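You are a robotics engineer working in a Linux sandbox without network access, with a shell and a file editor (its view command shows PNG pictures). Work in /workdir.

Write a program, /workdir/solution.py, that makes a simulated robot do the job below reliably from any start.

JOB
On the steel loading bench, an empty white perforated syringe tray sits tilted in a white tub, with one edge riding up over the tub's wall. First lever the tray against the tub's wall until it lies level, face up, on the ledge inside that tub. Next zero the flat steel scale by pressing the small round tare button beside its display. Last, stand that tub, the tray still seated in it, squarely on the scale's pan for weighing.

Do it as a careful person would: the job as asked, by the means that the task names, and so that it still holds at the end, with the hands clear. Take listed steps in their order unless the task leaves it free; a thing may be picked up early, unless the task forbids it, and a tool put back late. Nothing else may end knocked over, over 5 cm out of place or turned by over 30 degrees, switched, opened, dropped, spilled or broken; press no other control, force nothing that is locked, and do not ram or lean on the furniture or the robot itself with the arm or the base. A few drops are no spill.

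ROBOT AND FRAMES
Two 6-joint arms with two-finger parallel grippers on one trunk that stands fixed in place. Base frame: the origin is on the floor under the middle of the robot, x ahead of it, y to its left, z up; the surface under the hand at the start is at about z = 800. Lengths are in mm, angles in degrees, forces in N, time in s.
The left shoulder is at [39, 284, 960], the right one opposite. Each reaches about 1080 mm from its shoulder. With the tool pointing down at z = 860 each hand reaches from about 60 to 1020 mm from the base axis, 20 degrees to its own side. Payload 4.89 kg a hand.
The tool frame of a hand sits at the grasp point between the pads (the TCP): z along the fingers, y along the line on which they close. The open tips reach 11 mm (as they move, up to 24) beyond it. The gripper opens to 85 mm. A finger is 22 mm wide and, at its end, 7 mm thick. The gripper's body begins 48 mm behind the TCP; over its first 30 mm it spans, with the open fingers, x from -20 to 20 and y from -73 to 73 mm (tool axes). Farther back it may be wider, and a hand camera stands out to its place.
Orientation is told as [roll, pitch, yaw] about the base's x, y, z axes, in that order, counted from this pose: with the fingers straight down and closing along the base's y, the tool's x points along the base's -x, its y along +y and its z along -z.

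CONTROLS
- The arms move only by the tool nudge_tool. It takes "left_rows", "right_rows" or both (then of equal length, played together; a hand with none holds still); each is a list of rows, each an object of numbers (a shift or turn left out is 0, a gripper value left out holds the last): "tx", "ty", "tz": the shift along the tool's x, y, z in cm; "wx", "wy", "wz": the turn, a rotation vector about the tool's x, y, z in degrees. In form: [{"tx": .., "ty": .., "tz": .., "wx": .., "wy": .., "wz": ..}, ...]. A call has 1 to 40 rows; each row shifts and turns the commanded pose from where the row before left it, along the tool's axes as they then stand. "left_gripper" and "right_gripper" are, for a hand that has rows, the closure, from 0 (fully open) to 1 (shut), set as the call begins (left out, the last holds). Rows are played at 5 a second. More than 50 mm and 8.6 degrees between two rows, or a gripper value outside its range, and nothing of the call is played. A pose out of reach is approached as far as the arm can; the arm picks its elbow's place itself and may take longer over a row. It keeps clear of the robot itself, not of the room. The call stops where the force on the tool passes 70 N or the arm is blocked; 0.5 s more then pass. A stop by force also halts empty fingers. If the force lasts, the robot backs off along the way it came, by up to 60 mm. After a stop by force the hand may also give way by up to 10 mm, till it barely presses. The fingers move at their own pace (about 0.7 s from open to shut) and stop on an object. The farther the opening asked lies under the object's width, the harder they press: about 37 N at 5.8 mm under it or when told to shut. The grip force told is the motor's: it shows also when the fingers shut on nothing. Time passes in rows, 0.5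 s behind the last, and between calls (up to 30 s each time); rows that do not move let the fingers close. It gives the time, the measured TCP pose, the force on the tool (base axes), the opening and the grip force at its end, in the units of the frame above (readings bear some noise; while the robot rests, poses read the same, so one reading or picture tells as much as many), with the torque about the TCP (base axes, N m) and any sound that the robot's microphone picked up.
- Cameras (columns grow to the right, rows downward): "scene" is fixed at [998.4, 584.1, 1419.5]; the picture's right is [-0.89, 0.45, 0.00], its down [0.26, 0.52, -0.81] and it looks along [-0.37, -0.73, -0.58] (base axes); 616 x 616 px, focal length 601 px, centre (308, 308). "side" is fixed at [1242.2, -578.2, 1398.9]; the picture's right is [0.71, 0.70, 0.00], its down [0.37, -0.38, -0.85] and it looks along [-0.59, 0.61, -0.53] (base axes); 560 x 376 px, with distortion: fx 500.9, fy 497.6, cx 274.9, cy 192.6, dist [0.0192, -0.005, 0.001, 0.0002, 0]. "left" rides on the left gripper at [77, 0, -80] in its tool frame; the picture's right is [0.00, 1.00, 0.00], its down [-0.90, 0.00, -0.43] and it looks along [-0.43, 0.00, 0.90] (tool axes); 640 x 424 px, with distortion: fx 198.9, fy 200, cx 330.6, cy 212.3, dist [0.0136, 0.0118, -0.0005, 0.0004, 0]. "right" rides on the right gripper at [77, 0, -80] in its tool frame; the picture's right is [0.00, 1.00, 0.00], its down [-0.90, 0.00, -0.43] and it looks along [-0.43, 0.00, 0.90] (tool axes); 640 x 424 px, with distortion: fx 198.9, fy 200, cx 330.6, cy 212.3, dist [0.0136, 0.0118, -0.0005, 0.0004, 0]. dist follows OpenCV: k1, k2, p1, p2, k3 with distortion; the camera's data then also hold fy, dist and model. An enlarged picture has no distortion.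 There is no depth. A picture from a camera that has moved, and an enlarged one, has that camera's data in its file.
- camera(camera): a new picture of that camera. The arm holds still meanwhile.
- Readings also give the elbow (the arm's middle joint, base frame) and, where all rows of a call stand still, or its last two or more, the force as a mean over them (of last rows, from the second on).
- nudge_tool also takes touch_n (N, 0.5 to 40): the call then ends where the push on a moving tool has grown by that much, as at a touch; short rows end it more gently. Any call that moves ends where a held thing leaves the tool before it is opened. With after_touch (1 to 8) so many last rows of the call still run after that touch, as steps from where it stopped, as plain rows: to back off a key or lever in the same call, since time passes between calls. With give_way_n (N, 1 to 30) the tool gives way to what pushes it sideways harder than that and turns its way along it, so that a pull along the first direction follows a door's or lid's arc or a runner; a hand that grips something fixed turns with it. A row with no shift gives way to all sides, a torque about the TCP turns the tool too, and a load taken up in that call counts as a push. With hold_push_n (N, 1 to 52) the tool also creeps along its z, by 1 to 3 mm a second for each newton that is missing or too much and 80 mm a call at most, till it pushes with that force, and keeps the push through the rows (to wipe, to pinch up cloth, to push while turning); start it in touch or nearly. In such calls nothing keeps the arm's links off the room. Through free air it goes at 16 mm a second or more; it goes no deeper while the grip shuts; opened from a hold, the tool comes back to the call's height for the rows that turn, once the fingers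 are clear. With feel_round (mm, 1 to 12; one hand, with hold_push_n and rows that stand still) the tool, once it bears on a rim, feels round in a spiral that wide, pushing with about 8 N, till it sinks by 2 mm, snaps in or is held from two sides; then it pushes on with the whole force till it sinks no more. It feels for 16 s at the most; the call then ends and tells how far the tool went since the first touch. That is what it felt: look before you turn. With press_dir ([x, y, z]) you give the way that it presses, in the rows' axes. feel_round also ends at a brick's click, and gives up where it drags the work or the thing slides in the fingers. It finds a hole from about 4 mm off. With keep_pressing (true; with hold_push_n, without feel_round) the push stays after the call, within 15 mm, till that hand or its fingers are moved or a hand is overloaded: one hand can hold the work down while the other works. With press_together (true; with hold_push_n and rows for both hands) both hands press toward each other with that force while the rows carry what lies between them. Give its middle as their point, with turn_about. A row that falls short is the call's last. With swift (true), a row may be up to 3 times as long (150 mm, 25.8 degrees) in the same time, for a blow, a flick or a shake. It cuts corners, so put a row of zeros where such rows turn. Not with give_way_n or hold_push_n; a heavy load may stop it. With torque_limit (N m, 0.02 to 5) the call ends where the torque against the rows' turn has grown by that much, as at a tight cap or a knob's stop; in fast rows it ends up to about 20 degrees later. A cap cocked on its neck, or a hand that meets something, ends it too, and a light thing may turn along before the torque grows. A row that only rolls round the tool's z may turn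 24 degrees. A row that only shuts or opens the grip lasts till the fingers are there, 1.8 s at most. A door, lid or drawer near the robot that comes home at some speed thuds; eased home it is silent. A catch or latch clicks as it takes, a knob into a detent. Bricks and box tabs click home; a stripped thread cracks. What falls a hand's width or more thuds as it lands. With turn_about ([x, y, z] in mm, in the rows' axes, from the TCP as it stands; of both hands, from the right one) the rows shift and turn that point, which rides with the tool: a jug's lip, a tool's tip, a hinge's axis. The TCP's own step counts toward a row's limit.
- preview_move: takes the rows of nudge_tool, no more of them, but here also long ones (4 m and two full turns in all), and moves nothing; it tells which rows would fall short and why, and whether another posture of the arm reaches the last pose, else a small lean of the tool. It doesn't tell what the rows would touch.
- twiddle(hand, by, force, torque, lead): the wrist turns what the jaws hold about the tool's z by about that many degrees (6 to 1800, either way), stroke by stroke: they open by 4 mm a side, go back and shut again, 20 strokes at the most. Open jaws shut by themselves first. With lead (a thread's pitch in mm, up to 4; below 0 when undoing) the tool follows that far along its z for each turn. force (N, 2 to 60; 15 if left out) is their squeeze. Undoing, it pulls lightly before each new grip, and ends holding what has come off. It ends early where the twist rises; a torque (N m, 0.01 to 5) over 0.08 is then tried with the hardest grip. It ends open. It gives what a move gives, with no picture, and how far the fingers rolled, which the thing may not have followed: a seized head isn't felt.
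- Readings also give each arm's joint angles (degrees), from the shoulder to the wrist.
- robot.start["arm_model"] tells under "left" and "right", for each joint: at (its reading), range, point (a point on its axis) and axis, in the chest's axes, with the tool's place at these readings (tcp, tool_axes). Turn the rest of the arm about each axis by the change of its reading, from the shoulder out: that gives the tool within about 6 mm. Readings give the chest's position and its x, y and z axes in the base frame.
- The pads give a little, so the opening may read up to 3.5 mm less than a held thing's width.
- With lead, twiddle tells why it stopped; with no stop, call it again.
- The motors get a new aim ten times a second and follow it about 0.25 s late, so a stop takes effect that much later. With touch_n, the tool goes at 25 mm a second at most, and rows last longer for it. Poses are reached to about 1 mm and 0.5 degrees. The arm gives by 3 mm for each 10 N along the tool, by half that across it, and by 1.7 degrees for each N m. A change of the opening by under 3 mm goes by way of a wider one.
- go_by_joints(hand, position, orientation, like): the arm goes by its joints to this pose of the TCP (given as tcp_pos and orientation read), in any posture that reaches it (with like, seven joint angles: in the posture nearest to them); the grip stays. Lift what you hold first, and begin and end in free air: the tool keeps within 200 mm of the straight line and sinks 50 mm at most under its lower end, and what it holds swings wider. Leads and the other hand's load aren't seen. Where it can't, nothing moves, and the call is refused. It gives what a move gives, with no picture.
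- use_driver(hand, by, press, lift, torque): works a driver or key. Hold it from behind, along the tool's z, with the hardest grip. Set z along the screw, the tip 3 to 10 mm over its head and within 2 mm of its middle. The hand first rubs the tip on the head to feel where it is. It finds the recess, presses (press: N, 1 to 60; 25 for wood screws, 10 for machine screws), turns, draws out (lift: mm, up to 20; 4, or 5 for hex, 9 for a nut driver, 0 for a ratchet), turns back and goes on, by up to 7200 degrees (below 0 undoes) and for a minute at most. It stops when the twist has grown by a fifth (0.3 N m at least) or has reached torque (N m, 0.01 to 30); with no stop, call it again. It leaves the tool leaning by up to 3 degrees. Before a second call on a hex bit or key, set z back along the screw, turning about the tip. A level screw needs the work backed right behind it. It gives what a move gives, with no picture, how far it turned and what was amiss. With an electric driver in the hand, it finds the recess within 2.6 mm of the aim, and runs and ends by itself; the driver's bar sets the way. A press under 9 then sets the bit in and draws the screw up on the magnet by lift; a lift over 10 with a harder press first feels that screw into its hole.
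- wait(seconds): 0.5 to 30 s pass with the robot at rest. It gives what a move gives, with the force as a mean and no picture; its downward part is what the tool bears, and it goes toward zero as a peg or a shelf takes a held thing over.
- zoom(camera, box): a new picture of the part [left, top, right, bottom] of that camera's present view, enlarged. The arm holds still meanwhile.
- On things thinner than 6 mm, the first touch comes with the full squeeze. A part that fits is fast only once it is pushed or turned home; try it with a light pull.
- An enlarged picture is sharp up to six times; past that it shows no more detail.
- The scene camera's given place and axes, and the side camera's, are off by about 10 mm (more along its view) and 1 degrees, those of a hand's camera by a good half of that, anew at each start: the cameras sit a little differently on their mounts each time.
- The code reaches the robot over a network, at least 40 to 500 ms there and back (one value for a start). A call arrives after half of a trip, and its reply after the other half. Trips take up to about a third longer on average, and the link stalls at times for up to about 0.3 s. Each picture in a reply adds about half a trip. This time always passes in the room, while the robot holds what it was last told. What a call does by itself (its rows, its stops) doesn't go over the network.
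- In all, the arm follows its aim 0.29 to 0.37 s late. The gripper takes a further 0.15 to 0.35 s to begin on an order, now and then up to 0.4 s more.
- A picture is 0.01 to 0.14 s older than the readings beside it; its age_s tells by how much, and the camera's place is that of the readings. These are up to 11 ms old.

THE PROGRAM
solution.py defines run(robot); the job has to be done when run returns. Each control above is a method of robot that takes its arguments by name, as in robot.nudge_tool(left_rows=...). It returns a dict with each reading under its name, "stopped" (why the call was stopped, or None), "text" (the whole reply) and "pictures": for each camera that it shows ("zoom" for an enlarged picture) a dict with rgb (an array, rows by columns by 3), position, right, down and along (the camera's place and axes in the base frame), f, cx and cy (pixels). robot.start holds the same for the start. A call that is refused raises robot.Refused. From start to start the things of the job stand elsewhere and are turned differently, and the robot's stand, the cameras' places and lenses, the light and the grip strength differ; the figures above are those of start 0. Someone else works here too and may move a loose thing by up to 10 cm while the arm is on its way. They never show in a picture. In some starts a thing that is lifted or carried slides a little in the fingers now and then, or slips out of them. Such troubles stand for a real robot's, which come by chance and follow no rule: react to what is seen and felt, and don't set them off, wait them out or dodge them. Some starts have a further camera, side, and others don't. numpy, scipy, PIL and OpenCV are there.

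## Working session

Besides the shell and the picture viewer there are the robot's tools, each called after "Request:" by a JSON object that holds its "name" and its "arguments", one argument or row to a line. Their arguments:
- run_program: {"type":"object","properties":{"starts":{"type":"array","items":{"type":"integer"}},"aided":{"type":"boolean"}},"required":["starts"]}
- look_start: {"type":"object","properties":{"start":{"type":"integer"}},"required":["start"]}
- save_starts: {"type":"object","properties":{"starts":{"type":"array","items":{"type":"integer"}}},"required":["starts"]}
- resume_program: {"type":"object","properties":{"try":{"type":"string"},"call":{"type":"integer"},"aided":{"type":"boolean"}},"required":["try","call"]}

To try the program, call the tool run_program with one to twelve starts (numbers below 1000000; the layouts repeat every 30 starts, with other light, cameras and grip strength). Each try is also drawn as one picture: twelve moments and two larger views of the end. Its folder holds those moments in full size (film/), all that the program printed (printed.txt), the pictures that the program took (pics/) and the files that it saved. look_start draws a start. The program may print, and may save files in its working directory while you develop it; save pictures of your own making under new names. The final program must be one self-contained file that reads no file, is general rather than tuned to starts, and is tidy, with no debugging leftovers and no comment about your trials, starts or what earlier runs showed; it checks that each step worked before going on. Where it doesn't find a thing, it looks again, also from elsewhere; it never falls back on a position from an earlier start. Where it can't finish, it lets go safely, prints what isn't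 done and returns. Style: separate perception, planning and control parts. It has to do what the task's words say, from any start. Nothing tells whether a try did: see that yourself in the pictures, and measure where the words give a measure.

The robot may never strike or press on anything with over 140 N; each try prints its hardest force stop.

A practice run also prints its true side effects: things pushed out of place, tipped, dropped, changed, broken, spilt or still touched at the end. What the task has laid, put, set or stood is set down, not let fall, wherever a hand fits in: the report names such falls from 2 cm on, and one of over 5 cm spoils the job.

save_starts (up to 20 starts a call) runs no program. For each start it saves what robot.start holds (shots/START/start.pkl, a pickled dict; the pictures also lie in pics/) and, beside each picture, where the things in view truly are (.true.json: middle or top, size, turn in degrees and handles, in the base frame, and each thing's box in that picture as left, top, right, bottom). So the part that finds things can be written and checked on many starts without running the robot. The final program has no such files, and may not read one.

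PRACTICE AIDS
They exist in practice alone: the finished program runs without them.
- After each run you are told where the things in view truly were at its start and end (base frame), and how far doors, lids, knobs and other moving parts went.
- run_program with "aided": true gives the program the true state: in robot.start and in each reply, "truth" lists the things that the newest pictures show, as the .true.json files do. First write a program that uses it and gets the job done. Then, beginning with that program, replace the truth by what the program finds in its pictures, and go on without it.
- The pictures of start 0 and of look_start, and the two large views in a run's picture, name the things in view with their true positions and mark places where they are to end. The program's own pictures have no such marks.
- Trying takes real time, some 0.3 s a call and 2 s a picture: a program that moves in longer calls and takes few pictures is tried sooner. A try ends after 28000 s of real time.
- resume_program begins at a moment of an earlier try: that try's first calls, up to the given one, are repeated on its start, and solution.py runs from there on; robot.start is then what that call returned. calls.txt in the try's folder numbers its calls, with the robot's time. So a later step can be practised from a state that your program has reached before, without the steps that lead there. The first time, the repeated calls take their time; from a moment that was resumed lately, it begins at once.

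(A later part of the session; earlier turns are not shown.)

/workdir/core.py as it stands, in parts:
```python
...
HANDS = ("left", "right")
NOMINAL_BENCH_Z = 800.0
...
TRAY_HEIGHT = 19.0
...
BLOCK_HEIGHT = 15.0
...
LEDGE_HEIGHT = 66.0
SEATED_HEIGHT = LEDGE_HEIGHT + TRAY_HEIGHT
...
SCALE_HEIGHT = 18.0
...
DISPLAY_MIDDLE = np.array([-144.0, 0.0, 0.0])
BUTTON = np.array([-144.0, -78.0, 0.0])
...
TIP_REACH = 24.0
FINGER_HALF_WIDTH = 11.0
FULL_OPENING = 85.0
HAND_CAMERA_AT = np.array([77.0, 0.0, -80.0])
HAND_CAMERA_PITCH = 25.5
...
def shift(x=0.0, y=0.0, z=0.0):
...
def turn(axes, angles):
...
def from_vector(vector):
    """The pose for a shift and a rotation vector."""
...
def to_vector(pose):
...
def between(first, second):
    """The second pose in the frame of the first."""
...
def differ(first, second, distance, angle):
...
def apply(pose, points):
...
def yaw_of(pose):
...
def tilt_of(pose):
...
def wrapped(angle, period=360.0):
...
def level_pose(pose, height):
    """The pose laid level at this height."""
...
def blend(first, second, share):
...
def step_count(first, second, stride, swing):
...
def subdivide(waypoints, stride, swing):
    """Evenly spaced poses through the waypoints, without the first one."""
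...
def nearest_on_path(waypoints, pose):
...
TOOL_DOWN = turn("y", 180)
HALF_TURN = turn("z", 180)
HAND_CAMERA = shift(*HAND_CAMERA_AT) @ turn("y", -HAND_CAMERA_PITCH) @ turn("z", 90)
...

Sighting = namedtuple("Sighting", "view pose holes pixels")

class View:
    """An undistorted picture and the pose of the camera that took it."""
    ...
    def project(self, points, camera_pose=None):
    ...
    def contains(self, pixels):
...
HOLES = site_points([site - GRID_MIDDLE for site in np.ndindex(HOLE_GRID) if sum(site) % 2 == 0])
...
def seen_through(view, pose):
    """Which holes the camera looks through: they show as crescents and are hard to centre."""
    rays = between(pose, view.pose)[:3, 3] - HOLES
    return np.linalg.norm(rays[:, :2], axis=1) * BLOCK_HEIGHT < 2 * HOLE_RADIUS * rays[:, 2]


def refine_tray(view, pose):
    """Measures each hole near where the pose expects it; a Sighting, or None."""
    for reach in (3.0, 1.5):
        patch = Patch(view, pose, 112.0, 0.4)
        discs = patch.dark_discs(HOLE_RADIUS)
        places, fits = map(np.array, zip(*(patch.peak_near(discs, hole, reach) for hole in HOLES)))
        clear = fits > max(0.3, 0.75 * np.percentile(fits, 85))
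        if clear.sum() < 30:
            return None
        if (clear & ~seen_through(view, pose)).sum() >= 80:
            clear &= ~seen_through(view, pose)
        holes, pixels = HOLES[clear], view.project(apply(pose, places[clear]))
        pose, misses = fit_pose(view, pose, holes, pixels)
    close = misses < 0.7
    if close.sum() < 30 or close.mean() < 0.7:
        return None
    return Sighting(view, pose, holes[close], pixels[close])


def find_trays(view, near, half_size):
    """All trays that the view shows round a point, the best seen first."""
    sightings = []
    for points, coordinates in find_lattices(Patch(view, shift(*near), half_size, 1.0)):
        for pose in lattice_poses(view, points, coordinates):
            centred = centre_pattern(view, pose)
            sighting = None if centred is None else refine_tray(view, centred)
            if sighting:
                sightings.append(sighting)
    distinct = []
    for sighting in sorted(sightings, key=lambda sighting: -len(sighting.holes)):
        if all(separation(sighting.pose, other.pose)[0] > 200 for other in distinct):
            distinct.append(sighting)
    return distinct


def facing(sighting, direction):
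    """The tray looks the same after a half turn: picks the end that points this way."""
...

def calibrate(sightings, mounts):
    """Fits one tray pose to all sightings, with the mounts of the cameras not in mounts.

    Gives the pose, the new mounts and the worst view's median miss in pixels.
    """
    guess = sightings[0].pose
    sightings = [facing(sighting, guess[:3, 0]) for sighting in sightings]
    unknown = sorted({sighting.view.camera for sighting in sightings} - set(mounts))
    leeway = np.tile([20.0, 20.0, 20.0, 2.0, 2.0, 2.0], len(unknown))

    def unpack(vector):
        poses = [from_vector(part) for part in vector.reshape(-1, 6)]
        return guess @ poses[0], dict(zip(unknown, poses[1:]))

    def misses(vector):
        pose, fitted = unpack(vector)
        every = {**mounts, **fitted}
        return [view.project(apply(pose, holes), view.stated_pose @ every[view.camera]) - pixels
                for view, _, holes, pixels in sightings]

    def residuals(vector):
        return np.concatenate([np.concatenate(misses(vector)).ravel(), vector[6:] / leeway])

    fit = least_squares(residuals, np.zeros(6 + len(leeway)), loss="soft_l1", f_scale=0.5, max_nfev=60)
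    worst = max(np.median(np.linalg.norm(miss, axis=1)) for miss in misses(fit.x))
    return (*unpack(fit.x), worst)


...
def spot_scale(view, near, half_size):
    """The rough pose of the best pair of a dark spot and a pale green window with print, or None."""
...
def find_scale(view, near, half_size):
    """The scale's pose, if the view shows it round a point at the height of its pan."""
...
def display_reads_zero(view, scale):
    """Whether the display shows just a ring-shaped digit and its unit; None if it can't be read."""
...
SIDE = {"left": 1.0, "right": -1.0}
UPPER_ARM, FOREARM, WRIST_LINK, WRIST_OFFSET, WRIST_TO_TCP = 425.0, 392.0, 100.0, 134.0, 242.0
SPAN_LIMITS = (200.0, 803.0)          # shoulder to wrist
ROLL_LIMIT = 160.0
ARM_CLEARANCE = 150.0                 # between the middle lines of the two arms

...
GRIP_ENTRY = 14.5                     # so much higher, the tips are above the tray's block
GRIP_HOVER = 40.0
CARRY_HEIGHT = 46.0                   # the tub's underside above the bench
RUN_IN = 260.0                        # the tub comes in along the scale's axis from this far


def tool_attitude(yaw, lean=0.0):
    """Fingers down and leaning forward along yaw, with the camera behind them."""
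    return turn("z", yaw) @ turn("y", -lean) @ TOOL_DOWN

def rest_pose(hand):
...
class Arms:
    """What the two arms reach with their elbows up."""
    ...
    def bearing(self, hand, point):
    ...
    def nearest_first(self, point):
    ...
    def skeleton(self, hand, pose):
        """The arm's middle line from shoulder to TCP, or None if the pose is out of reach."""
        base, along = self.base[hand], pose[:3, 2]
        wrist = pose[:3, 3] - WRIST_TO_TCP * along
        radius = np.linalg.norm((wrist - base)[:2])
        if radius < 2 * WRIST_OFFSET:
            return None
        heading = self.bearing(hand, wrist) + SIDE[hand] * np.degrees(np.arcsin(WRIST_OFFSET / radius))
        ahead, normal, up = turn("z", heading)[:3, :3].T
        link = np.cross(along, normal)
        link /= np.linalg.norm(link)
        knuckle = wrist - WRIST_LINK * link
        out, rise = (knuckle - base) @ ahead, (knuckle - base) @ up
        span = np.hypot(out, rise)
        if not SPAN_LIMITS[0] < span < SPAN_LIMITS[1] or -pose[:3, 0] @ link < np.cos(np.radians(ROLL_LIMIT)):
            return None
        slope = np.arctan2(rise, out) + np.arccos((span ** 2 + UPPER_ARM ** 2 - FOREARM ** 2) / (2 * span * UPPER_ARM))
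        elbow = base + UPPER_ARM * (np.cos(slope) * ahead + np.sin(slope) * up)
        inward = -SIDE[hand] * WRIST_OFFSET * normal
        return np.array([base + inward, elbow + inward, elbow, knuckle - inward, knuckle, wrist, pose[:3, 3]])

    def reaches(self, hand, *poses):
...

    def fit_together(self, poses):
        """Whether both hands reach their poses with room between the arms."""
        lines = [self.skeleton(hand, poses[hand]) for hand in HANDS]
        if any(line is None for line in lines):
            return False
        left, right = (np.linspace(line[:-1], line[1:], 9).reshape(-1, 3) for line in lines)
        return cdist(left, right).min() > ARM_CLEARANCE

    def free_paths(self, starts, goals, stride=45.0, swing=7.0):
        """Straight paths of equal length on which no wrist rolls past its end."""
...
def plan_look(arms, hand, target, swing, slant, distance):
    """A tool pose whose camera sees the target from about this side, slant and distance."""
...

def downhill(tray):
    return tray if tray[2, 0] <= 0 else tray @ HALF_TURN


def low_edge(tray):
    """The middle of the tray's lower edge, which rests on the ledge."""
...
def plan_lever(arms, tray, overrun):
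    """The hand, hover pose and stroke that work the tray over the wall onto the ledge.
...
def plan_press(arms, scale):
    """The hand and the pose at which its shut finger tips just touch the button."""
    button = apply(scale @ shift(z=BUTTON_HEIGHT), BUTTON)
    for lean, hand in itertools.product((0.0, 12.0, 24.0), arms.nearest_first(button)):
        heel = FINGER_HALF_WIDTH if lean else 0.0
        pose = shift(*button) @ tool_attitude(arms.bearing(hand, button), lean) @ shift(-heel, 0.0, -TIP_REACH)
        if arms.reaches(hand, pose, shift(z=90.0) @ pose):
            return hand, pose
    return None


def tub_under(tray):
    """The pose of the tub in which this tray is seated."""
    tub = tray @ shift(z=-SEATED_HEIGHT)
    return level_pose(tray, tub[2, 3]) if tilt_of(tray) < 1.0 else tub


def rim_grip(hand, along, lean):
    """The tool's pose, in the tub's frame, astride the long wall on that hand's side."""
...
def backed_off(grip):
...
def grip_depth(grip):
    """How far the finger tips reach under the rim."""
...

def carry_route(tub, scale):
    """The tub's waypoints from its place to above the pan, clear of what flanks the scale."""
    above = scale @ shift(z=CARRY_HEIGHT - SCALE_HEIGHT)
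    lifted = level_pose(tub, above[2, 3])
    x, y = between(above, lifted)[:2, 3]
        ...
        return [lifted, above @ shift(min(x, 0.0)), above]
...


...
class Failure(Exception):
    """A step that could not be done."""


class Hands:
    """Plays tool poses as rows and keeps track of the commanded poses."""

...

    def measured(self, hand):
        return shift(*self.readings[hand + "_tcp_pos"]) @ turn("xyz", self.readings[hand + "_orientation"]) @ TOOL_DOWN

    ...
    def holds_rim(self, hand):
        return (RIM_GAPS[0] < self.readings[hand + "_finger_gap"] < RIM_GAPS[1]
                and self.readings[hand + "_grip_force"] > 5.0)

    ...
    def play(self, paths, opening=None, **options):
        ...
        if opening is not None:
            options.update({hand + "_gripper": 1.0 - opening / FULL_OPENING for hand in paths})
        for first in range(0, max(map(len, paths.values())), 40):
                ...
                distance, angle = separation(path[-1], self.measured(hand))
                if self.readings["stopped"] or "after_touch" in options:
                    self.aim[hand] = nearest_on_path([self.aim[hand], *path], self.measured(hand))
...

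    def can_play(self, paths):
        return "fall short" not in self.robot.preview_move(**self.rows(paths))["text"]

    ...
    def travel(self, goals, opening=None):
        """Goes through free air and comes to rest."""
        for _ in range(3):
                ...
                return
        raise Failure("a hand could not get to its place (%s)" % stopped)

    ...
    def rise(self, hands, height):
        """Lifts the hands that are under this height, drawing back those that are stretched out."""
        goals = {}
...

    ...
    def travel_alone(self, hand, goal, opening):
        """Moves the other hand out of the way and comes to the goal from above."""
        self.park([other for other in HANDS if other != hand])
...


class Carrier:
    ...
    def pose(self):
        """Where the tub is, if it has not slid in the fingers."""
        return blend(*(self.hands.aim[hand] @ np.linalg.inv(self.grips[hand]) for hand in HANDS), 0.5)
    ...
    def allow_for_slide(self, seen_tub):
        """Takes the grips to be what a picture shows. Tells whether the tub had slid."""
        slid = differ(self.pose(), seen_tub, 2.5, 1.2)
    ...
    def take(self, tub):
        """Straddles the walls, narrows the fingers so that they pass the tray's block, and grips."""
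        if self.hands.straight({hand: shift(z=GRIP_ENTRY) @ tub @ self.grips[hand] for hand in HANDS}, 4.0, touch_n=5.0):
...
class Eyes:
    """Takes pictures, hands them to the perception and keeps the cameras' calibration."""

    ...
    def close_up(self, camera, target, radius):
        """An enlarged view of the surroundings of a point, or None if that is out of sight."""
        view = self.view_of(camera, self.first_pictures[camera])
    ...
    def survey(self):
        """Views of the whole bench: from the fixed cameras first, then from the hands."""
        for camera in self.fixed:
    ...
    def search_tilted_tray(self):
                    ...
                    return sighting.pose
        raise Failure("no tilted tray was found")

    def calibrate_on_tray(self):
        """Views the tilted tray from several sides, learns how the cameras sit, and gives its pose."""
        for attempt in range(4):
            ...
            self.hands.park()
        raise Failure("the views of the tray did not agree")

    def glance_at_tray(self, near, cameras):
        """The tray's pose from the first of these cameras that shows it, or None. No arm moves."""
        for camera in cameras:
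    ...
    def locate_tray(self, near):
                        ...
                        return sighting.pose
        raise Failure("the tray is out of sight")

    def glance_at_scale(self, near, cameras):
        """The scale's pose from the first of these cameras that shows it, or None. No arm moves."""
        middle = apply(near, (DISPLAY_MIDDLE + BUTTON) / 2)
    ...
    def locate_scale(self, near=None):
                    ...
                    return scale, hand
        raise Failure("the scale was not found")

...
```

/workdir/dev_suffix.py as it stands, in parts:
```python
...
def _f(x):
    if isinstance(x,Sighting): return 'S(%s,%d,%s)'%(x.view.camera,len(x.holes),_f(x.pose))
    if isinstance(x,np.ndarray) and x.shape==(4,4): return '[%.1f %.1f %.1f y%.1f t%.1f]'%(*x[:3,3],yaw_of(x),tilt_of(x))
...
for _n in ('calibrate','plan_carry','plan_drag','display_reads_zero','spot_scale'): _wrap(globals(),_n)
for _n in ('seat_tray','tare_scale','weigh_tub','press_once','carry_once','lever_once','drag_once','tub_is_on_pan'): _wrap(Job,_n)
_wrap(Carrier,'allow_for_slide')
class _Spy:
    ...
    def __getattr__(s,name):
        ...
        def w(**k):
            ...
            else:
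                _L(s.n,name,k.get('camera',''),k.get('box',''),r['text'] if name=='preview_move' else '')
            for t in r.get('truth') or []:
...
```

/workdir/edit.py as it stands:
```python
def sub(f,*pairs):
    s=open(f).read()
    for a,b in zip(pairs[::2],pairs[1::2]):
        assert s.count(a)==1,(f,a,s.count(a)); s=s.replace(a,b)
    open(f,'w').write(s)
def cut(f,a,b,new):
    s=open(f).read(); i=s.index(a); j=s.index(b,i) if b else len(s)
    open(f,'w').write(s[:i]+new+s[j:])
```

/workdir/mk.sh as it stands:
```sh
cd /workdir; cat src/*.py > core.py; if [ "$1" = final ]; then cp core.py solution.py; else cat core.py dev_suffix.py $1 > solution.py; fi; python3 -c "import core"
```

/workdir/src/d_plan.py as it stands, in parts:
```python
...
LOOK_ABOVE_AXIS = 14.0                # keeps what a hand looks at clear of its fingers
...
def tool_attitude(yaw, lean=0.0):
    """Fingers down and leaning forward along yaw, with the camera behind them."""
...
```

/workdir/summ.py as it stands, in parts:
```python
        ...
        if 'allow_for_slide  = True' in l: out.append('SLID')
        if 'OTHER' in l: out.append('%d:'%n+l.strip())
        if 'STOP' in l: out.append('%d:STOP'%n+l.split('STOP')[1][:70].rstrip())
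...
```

```bash
cd /workdir && cp -r src tmp/src_v1 && python3 - <<'E'
from edit import *
# ---- perception
sub('src/b_perc.py','Sighting = namedtuple("Sighting", "view pose holes pixels")',
'''# A tray in one view: how many holes were seen, and those that were measured, with their pixels.
Sighting = namedtuple("Sighting", "view pose count holes pixels")''',
"* BLOCK_HEIGHT < 2","* TRAY_HEIGHT < 2",
'''        if clear.sum() < 30:
            return None
        if (clear & ~seen_through(view, pose)).sum() >= 80:
            clear &= ~seen_through(view, pose)
        holes, pixels = HOLES[clear], view.project(apply(pose, places[clear]))
''','''        if clear.sum() < 30:
            return None
        dark = clear & ~seen_through(view, pose)
        used = dark if dark.sum() >= 50 else clear
        holes, pixels = HOLES[used], view.project(apply(pose, places[used]))
''',"Sighting(view, pose, holes[close], pixels[close])","Sighting(view, pose, int(clear.sum() * close.mean()), holes[close], pixels[close])",
"-len(sighting.holes)","-sighting.count")
cut('src/b_perc.py','def calibrate(',None,'''def calibrate(sightings):
    """Fits one tray pose and each camera's mount to the sightings.

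    Gives the pose and the mounts, or None if the views disagree or leave the pose open.
    """
    guess = sightings[0].pose
    sightings = [facing(sighting, guess[:3, 0]) for sighting in sightings]
    cameras = sorted({sighting.view.camera for sighting in sightings})
    leeway = np.tile([20.0, 20.0, 20.0, 2.0, 2.0, 2.0], len(cameras))

    def unpack(vector):
        poses = [from_vector(part) for part in vector.reshape(-1, 6)]
        return guess @ poses[0], dict(zip(cameras, poses[1:]))

    def misses(vector):
        pose, mounts = unpack(vector)
        return [view.project(apply(pose, holes), view.stated_pose @ mounts[view.camera]) - pixels
                for view, _, _, holes, pixels in sightings]

    def residuals(vector):
        return np.concatenate([np.concatenate(misses(vector)).ravel(), vector[6:] / leeway])

    fit = least_squares(residuals, np.zeros(6 + len(leeway)), loss="soft_l1", f_scale=0.5, max_nfev=60)
    worst_view = max(np.median(np.linalg.norm(miss, axis=1)) for miss in misses(fit.x))
    mm_per_pixel = np.sqrt(np.trace(np.linalg.pinv(fit.jac.T @ fit.jac)[:3, :3]))
    return unpack(fit.x) if worst_view < 1.0 and mm_per_pixel < 4.0 else None


''')
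# ---- planning
sub('src/d_plan.py',"        if radius < 2 * WRIST_OFFSET:\n","        if radius < 1.3 * WRIST_OFFSET or np.linalg.norm(wrist - base) < BODY_CLEARANCE:\n",
"ARM_CLEARANCE = 150.0 ","BODY_CLEARANCE = 305.0                # between shoulder and wrist\nARM_CLEARANCE = 150.0 ",
"SPAN_LIMITS = (200.0, 803.0)          # shoulder to wrist","SPAN_LIMITS = (200.0, 803.0)          # of upper arm and forearm together",
'''def downhill(''','''def plan_calibration(arms, middle, twist):
    """Hands and poses that view the tray from sides different enough to tell how the cameras sit.

    The nearer hand looks first and last, so its views disagree if the tray is moved meanwhile.
    """
    near, far = arms.nearest_first(middle)
    for hand, swing, slant, aside in ((near, -45, 42, 0), (far, 0, 32, 0), (far, 0, 50, 0),
                                      (near, 0, 25, -70), (near, 0, 25, 70), (near, 45, 42, 0)):
        target = middle + aside * turn("z", arms.bearing(hand, middle))[:3, 1]
        pose = plan_look(arms, hand, target, swing + twist, slant, 270.0)
        if pose is not None:
            yield hand, pose


def downhill(''',
'''    tub = tray @ shift(z=-SEATED_HEIGHT)
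    return level_pose(tray, tub[2, 3]) if tilt_of(tray) < 1.0 else tub
''','''    return tray @ shift(z=-SEATED_HEIGHT)


def tray_in(tub):
    return tub @ shift(z=SEATED_HEIGHT)
''')
cut('src/d_plan.py','def carry_route(',None,'''def carry_route(tub, scale, spot):
    """The tub's waypoints to above a spot in the scale's frame, clear of what flanks the scale."""
    relative = between(scale, tub)
    x, y = relative[:2, 3]
    in_line = x > -RUN_IN and abs(y - spot[1]) < 60.0 and abs(yaw_of(relative)) < 25.0
    entry = shift(min(x, spot[0]), spot[1]) if in_line else shift(-RUN_IN)
    height = scale[2, 3] - SCALE_HEIGHT + CARRY_HEIGHT
    return [level_pose(pose, height) for pose in (tub, scale @ entry, scale @ shift(*spot))]


def grip_options(arms, hand, waypoints):
    """The rim grips with which this hand can follow the tub, each with the tool's poses on the way."""
    path = waypoints[:1] + subdivide(waypoints, 80.0, 15.0)
    for along, lean in itertools.product(range(0, -91, -15), range(0, 36, 7)):
        grip = rim_grip(hand, along, lean)
        poses = [backed_off(path[-1] @ grip), backed_off(path[0] @ grip)] + [pose @ grip for pose in path]
        if arms.reaches(hand, *poses):
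            yield GripOption(abs(along) / 2 + abs(lean - 14) / 10, grip, poses)


def plan_carry(arms, tub, scale, spot):
    """The tub's pose, either way round, and the two rim grips that take it to the spot; or None."""
    plans = []
    for frame in (tub, tub @ HALF_TURN):
        swing = abs(yaw_of(between(scale, frame)))
        if swing < 135.0:
            waypoints = [frame, *carry_route(frame, scale, spot), scale @ shift(*spot)]
            pairs = itertools.product(*(grip_options(arms, hand, waypoints) for hand in HANDS))
            plans += [(left.cost + right.cost + swing / 5, frame, left, right) for left, right in pairs]
    for _, frame, left, right in sorted(plans, key=lambda plan: plan[0]):
        if all(arms.fit_together(*poses) for poses in zip(left.poses, right.poses)):
            return frame, {"left": left.grip, "right": right.grip}
    return None


def plan_drag(arms, tub, scale, spot):
    """The tub's pose, one hand's grip, and a place nearby from which both hands can carry it; or None."""
    hand = arms.nearest_first(tub[:3, 3])[0]
    tub = min((tub, tub @ HALF_TURN), key=lambda frame: abs(yaw_of(between(scale, frame))))
    toward = (scale @ shift(-RUN_IN) - tub)[:2, 3]
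    for share in (0.25, 0.5, 0.75, 1.0):
        goal = shift(*(share * 160.0 * toward / np.linalg.norm(toward))) @ tub
        goal = goal @ turn("z", share * yaw_of(between(tub, scale)))
        options = list(grip_options(arms, hand, [tub, goal]))
        if options and all(plan_carry(arms, blend(tub, goal, part), scale, spot) for part in (0.7, 1.0)):
            return tub, {hand: min(options, key=lambda option: option.cost).grip}, goal
    return None


''')
sub('src/d_plan.py','''    def fit_together(self, poses):''','''    def fit_together(self, *poses):''',"[self.skeleton(hand, poses[hand]) for hand in HANDS]","[self.skeleton(hand, pose) for hand, pose in zip(HANDS, poses)]",
'''from this far

''','''from this far
PAN_MIDDLE = np.zeros(3)

GripOption = namedtuple("GripOption", "cost grip poses")

''')
E
cat > src/e_ctrl.py <<'E'
# ======================================================================================
# Control
# ======================================================================================

MOST_ROWS = 40
WIDE_STRADDLE = 32.0
NARROW_STRADDLE = 17.0                # the inner finger fits between the wall and the tray's block
RIM_GAPS = (7.0, 16.0)                # what the opening reads with the flange in the fingers
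LEAST_GRIP_DEPTH = 7.0


class Failure(Exception):
    """A step that could not be done."""


class Hands:
    """Plays tool poses as rows and keeps track of the commanded poses."""

    def __init__(self, robot, arms):
        self.robot, self.arms = robot, arms
        self.readings = robot.start
        self.aim = {hand: self.measured(hand) for hand in HANDS}
        self.clicks = 0

    def measured(self, hand):
        place, angles = self.readings[hand + "_tcp_pos"], self.readings[hand + "_orientation"]
        return shift(*place) @ turn("xyz", angles) @ TOOL_DOWN

    def holds_rim(self, hand):
        gap, squeeze = self.readings[hand + "_finger_gap"], self.readings[hand + "_grip_force"]
        return RIM_GAPS[0] < gap < RIM_GAPS[1] and squeeze > 5.0

    def rows(self, paths):
        def row(first, second):
            step = to_vector(between(first, second)) / [10, 10, 10, 1, 1, 1]
            return dict(zip(("tx", "ty", "tz", "wx", "wy", "wz"), step.tolist()))

        return {hand + "_rows": list(map(row, [self.aim[hand], *path], path)) for hand, path in paths.items()}

    def can_play(self, paths):
        sparse = {hand: path[::-1 - len(path) // MOST_ROWS][::-1] for hand, path in paths.items()}
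        return "fall short" not in self.robot.preview_move(**self.rows(sparse))["text"]

    def play(self, paths, opening=None, **options):
        """Plays equally long lists of poses. Tells whether the hands got to their ends."""
        if opening is not None:
            options.update({hand + "_gripper": 1.0 - opening / FULL_OPENING for hand in paths})
        for first in range(0, max(map(len, paths.values())), MOST_ROWS):
            part = {hand: path[first:first + MOST_ROWS] for hand, path in paths.items()}
            self.readings = self.robot.nudge_tool(**self.rows(part), **options)
            self.clicks += "click" in str(self.readings.get("heard"))
            arrived = not self.readings["stopped"]
            played_in_full = arrived and "after_touch" not in options
            for hand, path in part.items():
                reached = self.measured(hand)
                self.aim[hand] = path[-1] if played_in_full else nearest_on_path([self.aim[hand], *path], reached)
                if differ(self.aim[hand], reached, 10.0, 4.0):
                    self.aim[hand], arrived = reached, False
            if not arrived:
                return False
        return True

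    def straight(self, goals, stride, **options):
        count = max(step_count(self.aim[hand], goal, stride, 4.0) for hand, goal in goals.items())
        return self.play({hand: [blend(self.aim[hand], goal, (index + 1) / count) for index in range(count)]
                          for hand, goal in goals.items()}, **options)

    def lift(self, hands, height, stride, **options):
        return self.straight({hand: shift(z=height) @ self.aim[hand] for hand in hands}, stride, **options)

    def set_opening(self, hands, opening):
        self.play({hand: [self.aim[hand]] * 5 for hand in hands}, opening)

    def travel(self, goals, opening=None):
        """Goes through free air and comes to rest."""
        for _ in range(3):
            paths = self.arms.free_paths(self.aim, goals)
            if self.play({hand: path + path[-1:] * 2 for hand, path in paths.items()}, opening):
                return
            if self.readings["stopped"]:
                break
        raise Failure("a hand could not get to its place")

    def rise(self, hands, height):
        """Lifts the hands that are under this height, drawing back those that are stretched out."""
        goals = {}
        for hand in hands:
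            pose = self.aim[hand]
            if pose[2, 3] < height - 1.0:
                back = -turn("z", self.arms.bearing(hand, pose[:3, 3]))[:2, 0]
                tries = [shift(*(back * distance), height - pose[2, 3]) @ pose for distance in range(0, 121, 15)]
                goals[hand] = next((goal for goal in tries if self.arms.reaches(hand, goal)), tries[0])
        if goals:
            self.straight(goals, 25.0)

    def park(self, hands=HANDS):
        away = [hand for hand in hands if differ(self.aim[hand], rest_pose(hand), 5.0, 5.0)]
        if away:
            self.rise(away, NOMINAL_BENCH_Z + 220.0)
            self.travel({hand: rest_pose(hand) for hand in away})

    def travel_alone(self, hand, goal, opening):
        """Moves the other hand out of the way and comes to the goal from above."""
        self.park([other for other in HANDS if other != hand])
        self.rise([hand], NOMINAL_BENCH_Z + 190.0)
        self.travel({hand: goal}, opening)


class Carrier:
    """Holds the tub by its long walls and moves it as one body."""

    def __init__(self, hands, grips):
        self.hands, self.grips = hands, grips

    def pose(self):
        """Where the tub is, if it has not slid in the fingers."""
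        poses = [self.hands.aim[hand] @ np.linalg.inv(grip) for hand, grip in self.grips.items()]
        return blend(poses[0], poses[-1], 0.5)

    def holds(self):
        return all(self.hands.holds_rim(hand) and grip_depth(grip) > LEAST_GRIP_DEPTH
                   for hand, grip in self.grips.items())

    def allow_for_slide(self, seen_tub):
        """Takes the grips to be what a picture shows. Tells whether the tub had slid."""
        slid = differ(self.pose(), seen_tub, 3.0, 1.3)
        if slid:
            self.grips = {hand: between(seen_tub, self.hands.aim[hand]) for hand in self.grips}
        return slid

    def hover(self, tub):
        goals = {hand: backed_off(tub @ grip) for hand, grip in self.grips.items()}
        self.hands.park()
        self.hands.travel(goals, WIDE_STRADDLE)

    def take(self, tub):
        """Straddles the walls, narrows the fingers so that they pass the tray's block, and grips."""
        entries = {hand: shift(z=GRIP_ENTRY) @ tub @ grip for hand, grip in self.grips.items()}
        if not self.hands.straight(entries, 4.0, touch_n=5.0):
            return False
        self.hands.set_opening(self.grips, NARROW_STRADDLE)
        self.hands.lift(self.grips, -GRIP_ENTRY, 2.0, touch_n=5.0)
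        self.hands.set_opening(self.grips, 0.0)
        return self.holds()

    def move(self, goal):
        """Tells whether the tub got there and is still held well."""
        path = subdivide([self.pose(), goal, goal], 12.0, 3.0)
        paths = {hand: [pose @ grip for pose in path] for hand, grip in self.grips.items()}
        return self.holds() and self.hands.can_play(paths) and self.hands.play(paths) and self.holds()

    def set_down(self, pan_z):
        """Lowers what is held until it bears on something: slowly from just above the pan's height."""
        holders = [hand for hand in self.grips if self.hands.holds_rim(hand)]
        if holders:
            self.hands.lift(holders, min(pan_z + 8.0 - self.pose()[2, 3], 0.0), 3.0, touch_n=4.0)
            self.hands.lift(holders, -CARRY_HEIGHT, 0.8, touch_n=4.0)

    def let_go(self):
        self.hands.set_opening(self.grips, NARROW_STRADDLE)
        self.hands.lift(self.grips, GRIP_ENTRY, 4.0)
        self.hands.set_opening(self.grips, WIDE_STRADDLE)
        self.hands.straight({hand: self.hands.aim[hand] @ shift(z=-GRIP_HOVER) for hand in self.grips}, 10.0)


class Eyes:
    """Takes pictures, hands them to the perception and keeps the cameras' calibration."""

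    def __init__(self, robot, arms, hands):
        self.robot, self.arms, self.hands = robot, arms, hands
        self.mounts = {}
        self.bench_z = NOMINAL_BENCH_Z
        self.fixed = [camera for camera in ("scene", "side") if camera in robot.start["pictures"]]

    def view_of(self, camera, picture):
        return View(camera, picture, self.mounts.get(camera, np.eye(4)))

    def whole(self, camera):
        return self.view_of(camera, self.robot.camera(camera=camera)["pictures"][camera])

    def close_up(self, camera, target, radius):
        """An enlarged view of the surroundings of a point, or None if that is out of sight."""
        view = self.view_of(camera, self.robot.start["pictures"][camera])
        if camera in HANDS:
            view.pose = self.hands.measured(camera) @ HAND_CAMERA @ self.mounts.get(camera, np.eye(4))
        if not view.contains(view.project(target)):
            return None
        ring = [apply(turn("z", yaw), [radius, 0.0, z]) for yaw in range(0, 360, 30) for z in (-20.0, 20.0)]
        pixels, size = view.project(target + np.array(ring)), view.log_rgb.shape[1::-1]
        box = np.r_[np.maximum(pixels.min(axis=0), 0), np.minimum(pixels.max(axis=0), size)]
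        return self.view_of(camera, self.robot.zoom(camera=camera, box=box.astype(int).tolist())["pictures"]["zoom"])

    def aim_hand(self, hand, target, swing, slant, distance):
        pose = plan_look(self.arms, hand, target, swing, slant, distance)
        if pose is not None:
            self.hands.travel_alone(hand, pose, FULL_OPENING)
        return pose is not None

    def survey(self):
        """Views of the whole bench: from the fixed cameras first, then from the hands."""
        for camera in self.fixed:
            yield self.whole(camera)
        for x, y, slant in ((550.0, 200.0, 20.0), (800.0, 50.0, 30.0), (750.0, 400.0, 30.0)):
            for hand in HANDS:
                if self.aim_hand(hand, np.array([x, y * SIDE[hand], self.bench_z]), 0.0, slant, 480.0):
                    yield self.whole(hand)

    # ---- The tray --------------------------------------------------------------------

    def sight_tray(self, camera, near, radius=180.0):
        view = self.close_up(camera, near, radius)
        for sighting in find_trays(view, near, radius + 100.0) if view else []:
            if sighting.count >= 45 and np.linalg.norm(sighting.pose[:3, 3] - near) < 250.0:
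                return sighting
        return None

    def search_tilted_tray(self):
        for view in self.survey():
            for sighting in find_trays(view, (650.0, 0.0, self.bench_z + 105.0), (450.0, 800.0)):
                if sighting.count >= 70 and tilt_of(sighting.pose) > 5.0:
                    return sighting.pose
        raise Failure("no tilted tray was found")

    def calibrate_on_tray(self):
        """Views the tilted tray from several sides, learns how the cameras sit, and gives its pose."""
        for twist in (0.0, 15.0, -15.0, 30.0):
            middle = self.search_tilted_tray()[:3, 3]
            sightings, cameras = [], set()
            for hand, pose in plan_calibration(self.arms, middle, twist):
                self.hands.travel_alone(hand, pose, FULL_OPENING)
                wanted = [hand] + [camera for camera in self.fixed if camera not in cameras]
                sightings += filter(None, (self.sight_tray(camera, middle) for camera in wanted))
                cameras = {sighting.view.camera for sighting in sightings}
            result = calibrate(sightings) if cameras.issuperset(HANDS) else None
            if result:
                tray, self.mounts = result
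                self.bench_z = low_edge(tray)[2] - LEDGE_HEIGHT
                return tray
            self.hands.park()
        raise Failure("the views of the tray did not agree")

    def glance_at_tray(self, near, cameras):
        """The tray's pose from the first of these cameras that shows it, or None. No arm moves."""
        for camera in cameras:
            sighting = self.sight_tray(camera, near[:3, 3]) if camera in self.mounts else None
            if sighting:
                return facing(sighting, near[:3, 0]).pose
        return None

    def locate_tray(self, near):
        """Takes a hand's camera to where the tray is expected and measures its pose."""
        middle = near[:3, 3]
        for hand in self.arms.nearest_first(middle):
            for swing, slant, distance in ((0.0, 35.0, 280.0), (30.0, 25.0, 400.0), (-30.0, 25.0, 400.0)):
                if self.aim_hand(hand, middle, swing, slant, distance):
                    sighting = self.sight_tray(hand, middle, 0.7 * distance)
                    if sighting:
                        return sighting.pose
        raise Failure("the tray is out of sight")

    # ---- The scale -------------------------------------------------------------------

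    def glance_at_scale(self, near, cameras):
        """The scale's pose from the first of these cameras that shows it, or None. No arm moves."""
        middle = apply(near, (DISPLAY_MIDDLE + BUTTON) / 2)
        for camera in cameras:
            view = self.close_up(camera, middle, 170.0) if camera in self.mounts else None
            scale = find_scale(view, middle, 220.0) if view else None
            if scale is not None:
                return scale
        return None

    def scale_guesses(self, near):
        if near is not None:
            yield near
        self.hands.park()
        for view in self.survey():
            rough = spot_scale(view, (700.0, 0.0, self.bench_z + SCALE_HEIGHT), (450.0, 800.0))
            if rough is not None:
                yield rough

    def locate_scale(self, near):
        """Takes a hand's camera to the display and measures the scale's pose."""
        for guess in self.scale_guesses(near):
            button = apply(guess, BUTTON)
            hand = self.arms.nearest_first(button)[0]
            for swing, slant in ((0.0, 25.0), (30.0, 40.0), (-30.0, 10.0)):
                if self.aim_hand(hand, button, swing, slant, 300.0):
                    scale = self.glance_at_scale(guess, [hand])
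                    if scale is not None:
                        return scale
        raise Failure("the scale was not found")

    def display_shows_load(self, scale):
        """Whether the display can be read, and no camera reads zero on it."""
        middle, legible = apply(scale, DISPLAY_MIDDLE), False
        for camera in self.arms.nearest_first(middle)[:1] + self.fixed:
            view = self.close_up(camera, middle, 60.0) if camera in self.mounts else None
            zero = display_reads_zero(view, scale) if view else None
            if zero:
                return False
            legible = legible or zero is not None
        return legible


E
cat > src/f_job.py <<'E'
class Job:
    """The three steps, each repeated until a check shows that it worked."""

    def __init__(self, robot):
        self.arms = Arms(robot.start)
        self.hands = Hands(robot, self.arms)
        self.eyes = Eyes(robot, self.arms, self.hands)
        self.tray = None
        self.scale = None

    def tray_has_moved(self, cameras):
        """Looks whether the tray is still where it was measured, and notes where else it is."""
        seen = self.eyes.glance_at_tray(self.tray, cameras)
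        moved = seen is not None and differ(self.tray, seen, 4.0, 2.0)
        if moved:
            self.tray = seen
        return moved

    def scale_has_moved(self, cameras):
        """Looks whether the scale is still where it was measured, and notes where else it is."""
        seen = self.eyes.glance_at_scale(self.scale, cameras)
        moved = seen is not None and differ(self.scale @ shift(*BUTTON), seen @ shift(*BUTTON), 5.0, 2.5)
        if moved:
            self.scale = seen
        return moved

    # ---- Step 1: lever the tray onto the ledge ---------------------------------------

    def seat_tray(self):
        self.tray = self.eyes.calibrate_on_tray()
        for overrun in (7.0, 8.0, 10.0, 12.0):
            self.lever_once(overrun)
            self.tray = self.eyes.locate_tray(self.tray)
            if self.tray_lies_level(self.eyes.bench_z):
                return
        raise Failure("the tray still rides on the wall")

    def tray_lies_level(self, ground_z):
        """Whether the tray lies level on the ledge of a tub that stands at this height."""
        return tilt_of(self.tray) < 1.5 and abs(tub_under(self.tray)[2, 3] - ground_z) < 4.0

    def lever_once(self, overrun):
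        plan = plan_lever(self.arms, self.tray, overrun)
        if plan is None:
            raise Failure("the tray is out of reach")
        hand, hover, stroke = plan
        self.hands.travel_alone(hand, hover, 0.0)
        if self.tray_has_moved([*self.eyes.fixed, hand]):
            return
        if self.hands.straight({hand: stroke[0]}, 5.0, touch_n=5.0):
            self.hands.play({hand: stroke[1:]}, touch_n=10.0)
            self.tray = shift(*(self.hands.aim[hand] - stroke[1])[:3, 3]) @ self.tray

    # ---- Step 2: zero the scale ------------------------------------------------------

    def tare_scale(self):
        self.scale = self.eyes.locate_scale(self.scale)
        for push in (8.0, 8.0, 12.0, 16.0):
            clicks = self.hands.clicks
            self.press_once(push)
            self.scale = self.eyes.locate_scale(self.scale)
            if self.hands.clicks > clicks and not self.eyes.display_shows_load(self.scale):
                return
        raise Failure("the tare button did not take")

    def press_once(self, push):
        plan = plan_press(self.arms, self.scale)
        if plan is None:
            raise Failure("the tare button is out of reach")
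        hand, hover, contact = plan
        self.hands.travel_alone(hand, hover, 0.0)
        if self.scale_has_moved([hand, *self.eyes.fixed]):
            return
        if self.hands.straight({hand: shift(z=25.0) @ contact}, 10.0, touch_n=5.0):
            heights = [20.0, 15.0, 10.0, 7.0, *np.arange(5.0, -13.0, -1.0), -4.0, 8.0]
            self.hands.play({hand: [shift(z=height) @ contact for height in heights]}, touch_n=push, after_touch=2)

    # ---- Step 3: stand the tub on the pan --------------------------------------------

    def weigh_tub(self):
        """Stands the tub on the pan. If it came down on the button on its way, the scale is zeroed anew."""
        self.tray = self.eyes.locate_tray(self.tray)
        on_bench = between(self.scale, tub_under(self.tray))[:3, 3]
        for _ in range(3):
            clicks = self.hands.clicks
            self.move_tub(PAN_MIDDLE)
            if self.hands.clicks == clicks:
                return
            self.move_tub(on_bench)
            self.tare_scale()
        raise Failure("the tub keeps upsetting the scale's zero")

    def move_tub(self, spot):
        """Stands the tub, square to the scale, on a spot given in the scale's frame."""
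        for _ in range(8):
            plan = plan_carry(self.arms, tub_under(self.tray), self.scale, spot)
            if plan:
                self.carry_once(*plan, spot)
            else:
                self.drag_once(spot)
            self.hands.park()
            self.scale = self.eyes.locate_scale(self.scale) if self.scale_has_moved(self.eyes.fixed) else self.scale
            self.tray = self.eyes.locate_tray(self.tray)
            if self.tub_stands_at(self.scale @ shift(*spot)):
                return
        raise Failure("the tub does not stand squarely in its place")

    def tub_stands_at(self, place):
        offset = between(place, tub_under(self.tray))
        centred = np.all(abs(offset[:2, 3]) < 7.0)
        return centred and abs(wrapped(yaw_of(offset), 180.0)) < 3.0 and self.tray_lies_level(place[2, 3])

    def carry_once(self, tub, grips, spot):
        carrier = Carrier(self.hands, grips)
        carrier.hover(tub)
        if self.tray_has_moved([*grips, *self.eyes.fixed]):
            return
        try:
            route = carry_route(tub, self.scale, spot)
            if carrier.take(tub) and self.follow(carrier, route[:-1]):
                moved = self.scale_has_moved(self.eyes.fixed)
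                self.follow(carrier, carry_route(carrier.pose(), self.scale, spot) if moved else route[-1:])
        finally:
            self.put_down(carrier)

    def drag_once(self, spot):
        """Slides the tub along the bench to where both hands can take it."""
        plan = plan_drag(self.arms, tub_under(self.tray), self.scale, spot)
        if plan is None:
            raise Failure("the hands cannot take the tub to its place")
        tub, grips, goal = plan
        carrier = Carrier(self.hands, grips)
        carrier.hover(tub)
        try:
            if carrier.take(tub):
                carrier.move(goal)
        finally:
            self.put_down(carrier)

    def follow(self, carrier, route):
        """Carries the tub in short legs and looks after each how it hangs. False if the hold fails."""
        for waypoint in subdivide([carrier.pose(), *route], 135.0, 30.0):
            for _ in range(3):
                if not carrier.move(waypoint):
                    return False
                seen = self.eyes.glance_at_tray(tray_in(waypoint), [*HANDS, *self.eyes.fixed])
                if seen is None or not carrier.allow_for_slide(tub_under(seen)):
                    break
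        return True

    def put_down(self, carrier):
        carrier.set_down(self.scale[2, 3])
        self.tray = tray_in(level_pose(carrier.pose(), self.scale[2, 3]))
        carrier.let_go()


def run(robot):
    job = Job(robot)
    steps = {"seating the tray": job.seat_tray, "zeroing the scale": job.tare_scale,
             "standing the tub on the pan": job.weigh_tub}
    for index, step in enumerate(steps.values()):
        try:
            step()
        except (Failure, robot.Refused) as trouble:
            print(f"Not done: {', '.join(list(steps)[index:])} ({trouble}).")
            break
    else:
        print("The tray is seated, the scale is zeroed and the tub stands on its pan.")
    try:
        job.hands.park()
    except (Failure, robot.Refused) as trouble:
        print(f"Not done: drawing the hands back ({trouble}).")
E
python3 - <<'E'
from edit import *
sub('src/d_plan.py','''        if arms.reaches(hand, pose, shift(z=90.0) @ pose):
            return hand, pose
''','''        hover = shift(z=90.0) @ pose
        if arms.reaches(hand, hover, pose):
            return hand, hover, pose
''','"""The hand and the pose at which its shut','"""The hand, its hover pose and the pose at which its shut')
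sub('dev_suffix.py',"len(x.holes)","x.count","'tub_is_on_pan'","'tub_stands_at','tray_has_moved','scale_has_moved'","r['text'] if name=='preview_move' else ''","r['text'][:200] if name=='preview_move' else ''")
sub('summ.py',"        if 'OTHER'","""        if 'has_moved' in l and 'True' in l: out.append('%d:'%n+l.split()[1].upper())
        if 'fall short' in l: out.append(l[:150])
        if 'calibrate  = None' in l: out.append('CALFAIL')
        if 'reads_zero' in l and 'True' not in l: out.append(l.strip())
        if 'glance_at_scale' in l and 'None' in l: out.append('%d:noscale'%n)
        if 'OTHER'""")
E
sh mk.sh; python3 -m pyflakes core.py 2>&1 | head; awk 'length>120' core.py; wc -l core.py
```

```text
python3.13: No module named pyflakes
        return {hand: [shift(*step[:3]) @ turn("xyz", step[3:]) @ TOOL_DOWN for step in np.linspace(a, b, count + 1)[1:]]
        pose = shift(*camera) @ tool_attitude(yaw, angle + LOOK_ABOVE_AXIS - HAND_CAMERA_PITCH) @ shift(*-HAND_CAMERA_AT)
        stroke = [ledge @ shift(*tip) @ shift(-FINGER_HALF_WIDTH, 0.0, TIP_REACH) @ tool_attitude(0.0 if ahead else 180.0)
1241 core.py
```

```bash
cd /workdir && python3 - <<'E'
from edit import *
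cut('src/e_ctrl.py','    def scale_guesses(','    def display_shows_load','''    def inspect_scale(self, near):
        """Takes a hand's camera to where the display is expected; the scale's pose, or None."""
        button = apply(near, BUTTON)
        hand = self.arms.nearest_first(button)[0]
        for swing, slant in ((0.0, 25.0), (30.0, 40.0), (-30.0, 10.0)):
            scale = self.glance_at_scale(near, [hand]) if self.aim_hand(hand, button, swing, slant, 310.0) else None
            if scale is not None:
                return scale
        return None

    def locate_scale(self, near):
        """Measures the scale's pose, searching the bench if it is not where it last was."""
        scale = None if near is None else self.inspect_scale(near)
        if scale is not None:
            return scale
        self.hands.park()
        for view in self.survey():
            rough = spot_scale(view, (700.0, 0.0, self.bench_z + SCALE_HEIGHT), (450.0, 800.0))
            scale = None if rough is None else self.inspect_scale(rough)
            if scale is not None:
                return scale
        raise Failure("the scale was not found")

''')
sub('src/f_job.py','''            self.scale = self.eyes.locate_scale(self.scale) if self.scale_has_moved(self.eyes.fixed) else self.scale
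''','''            seen = self.eyes.inspect_scale(self.scale)
            self.scale = self.scale if seen is None else seen
''')
sub('src/d_plan.py','''        return {hand: [shift(*step[:3]) @ turn("xyz", step[3:]) @ TOOL_DOWN for step in np.linspace(a, b, count + 1)[1:]]
                for hand, (a, b) in ends.items()}''','''        steps = {hand: np.linspace(*ends[hand], count + 1)[1:] for hand in goals}
        return {hand: [shift(*step[:3]) @ turn("xyz", step[3:]) @ TOOL_DOWN for step in steps[hand]] for hand in goals}''',
'''        pose = shift(*camera) @ tool_attitude(yaw, angle + LOOK_ABOVE_AXIS - HAND_CAMERA_PITCH) @ shift(*-HAND_CAMERA_AT)
''','''        lean = angle + LOOK_ABOVE_AXIS - HAND_CAMERA_PITCH
        pose = shift(*camera) @ tool_attitude(yaw, lean) @ shift(*-HAND_CAMERA_AT)
''','''        stroke = [ledge @ shift(*tip) @ shift(-FINGER_HALF_WIDTH, 0.0, TIP_REACH) @ tool_attitude(0.0 if ahead else 180.0)
                  for tip in tips]
''','''        tool = shift(-FINGER_HALF_WIDTH, 0.0, TIP_REACH) @ tool_attitude(0.0 if ahead else 180.0)
        stroke = [ledge @ shift(*tip) @ tool for tip in tips]
''')
E
sh mk.sh
```

```text
(no output)
```

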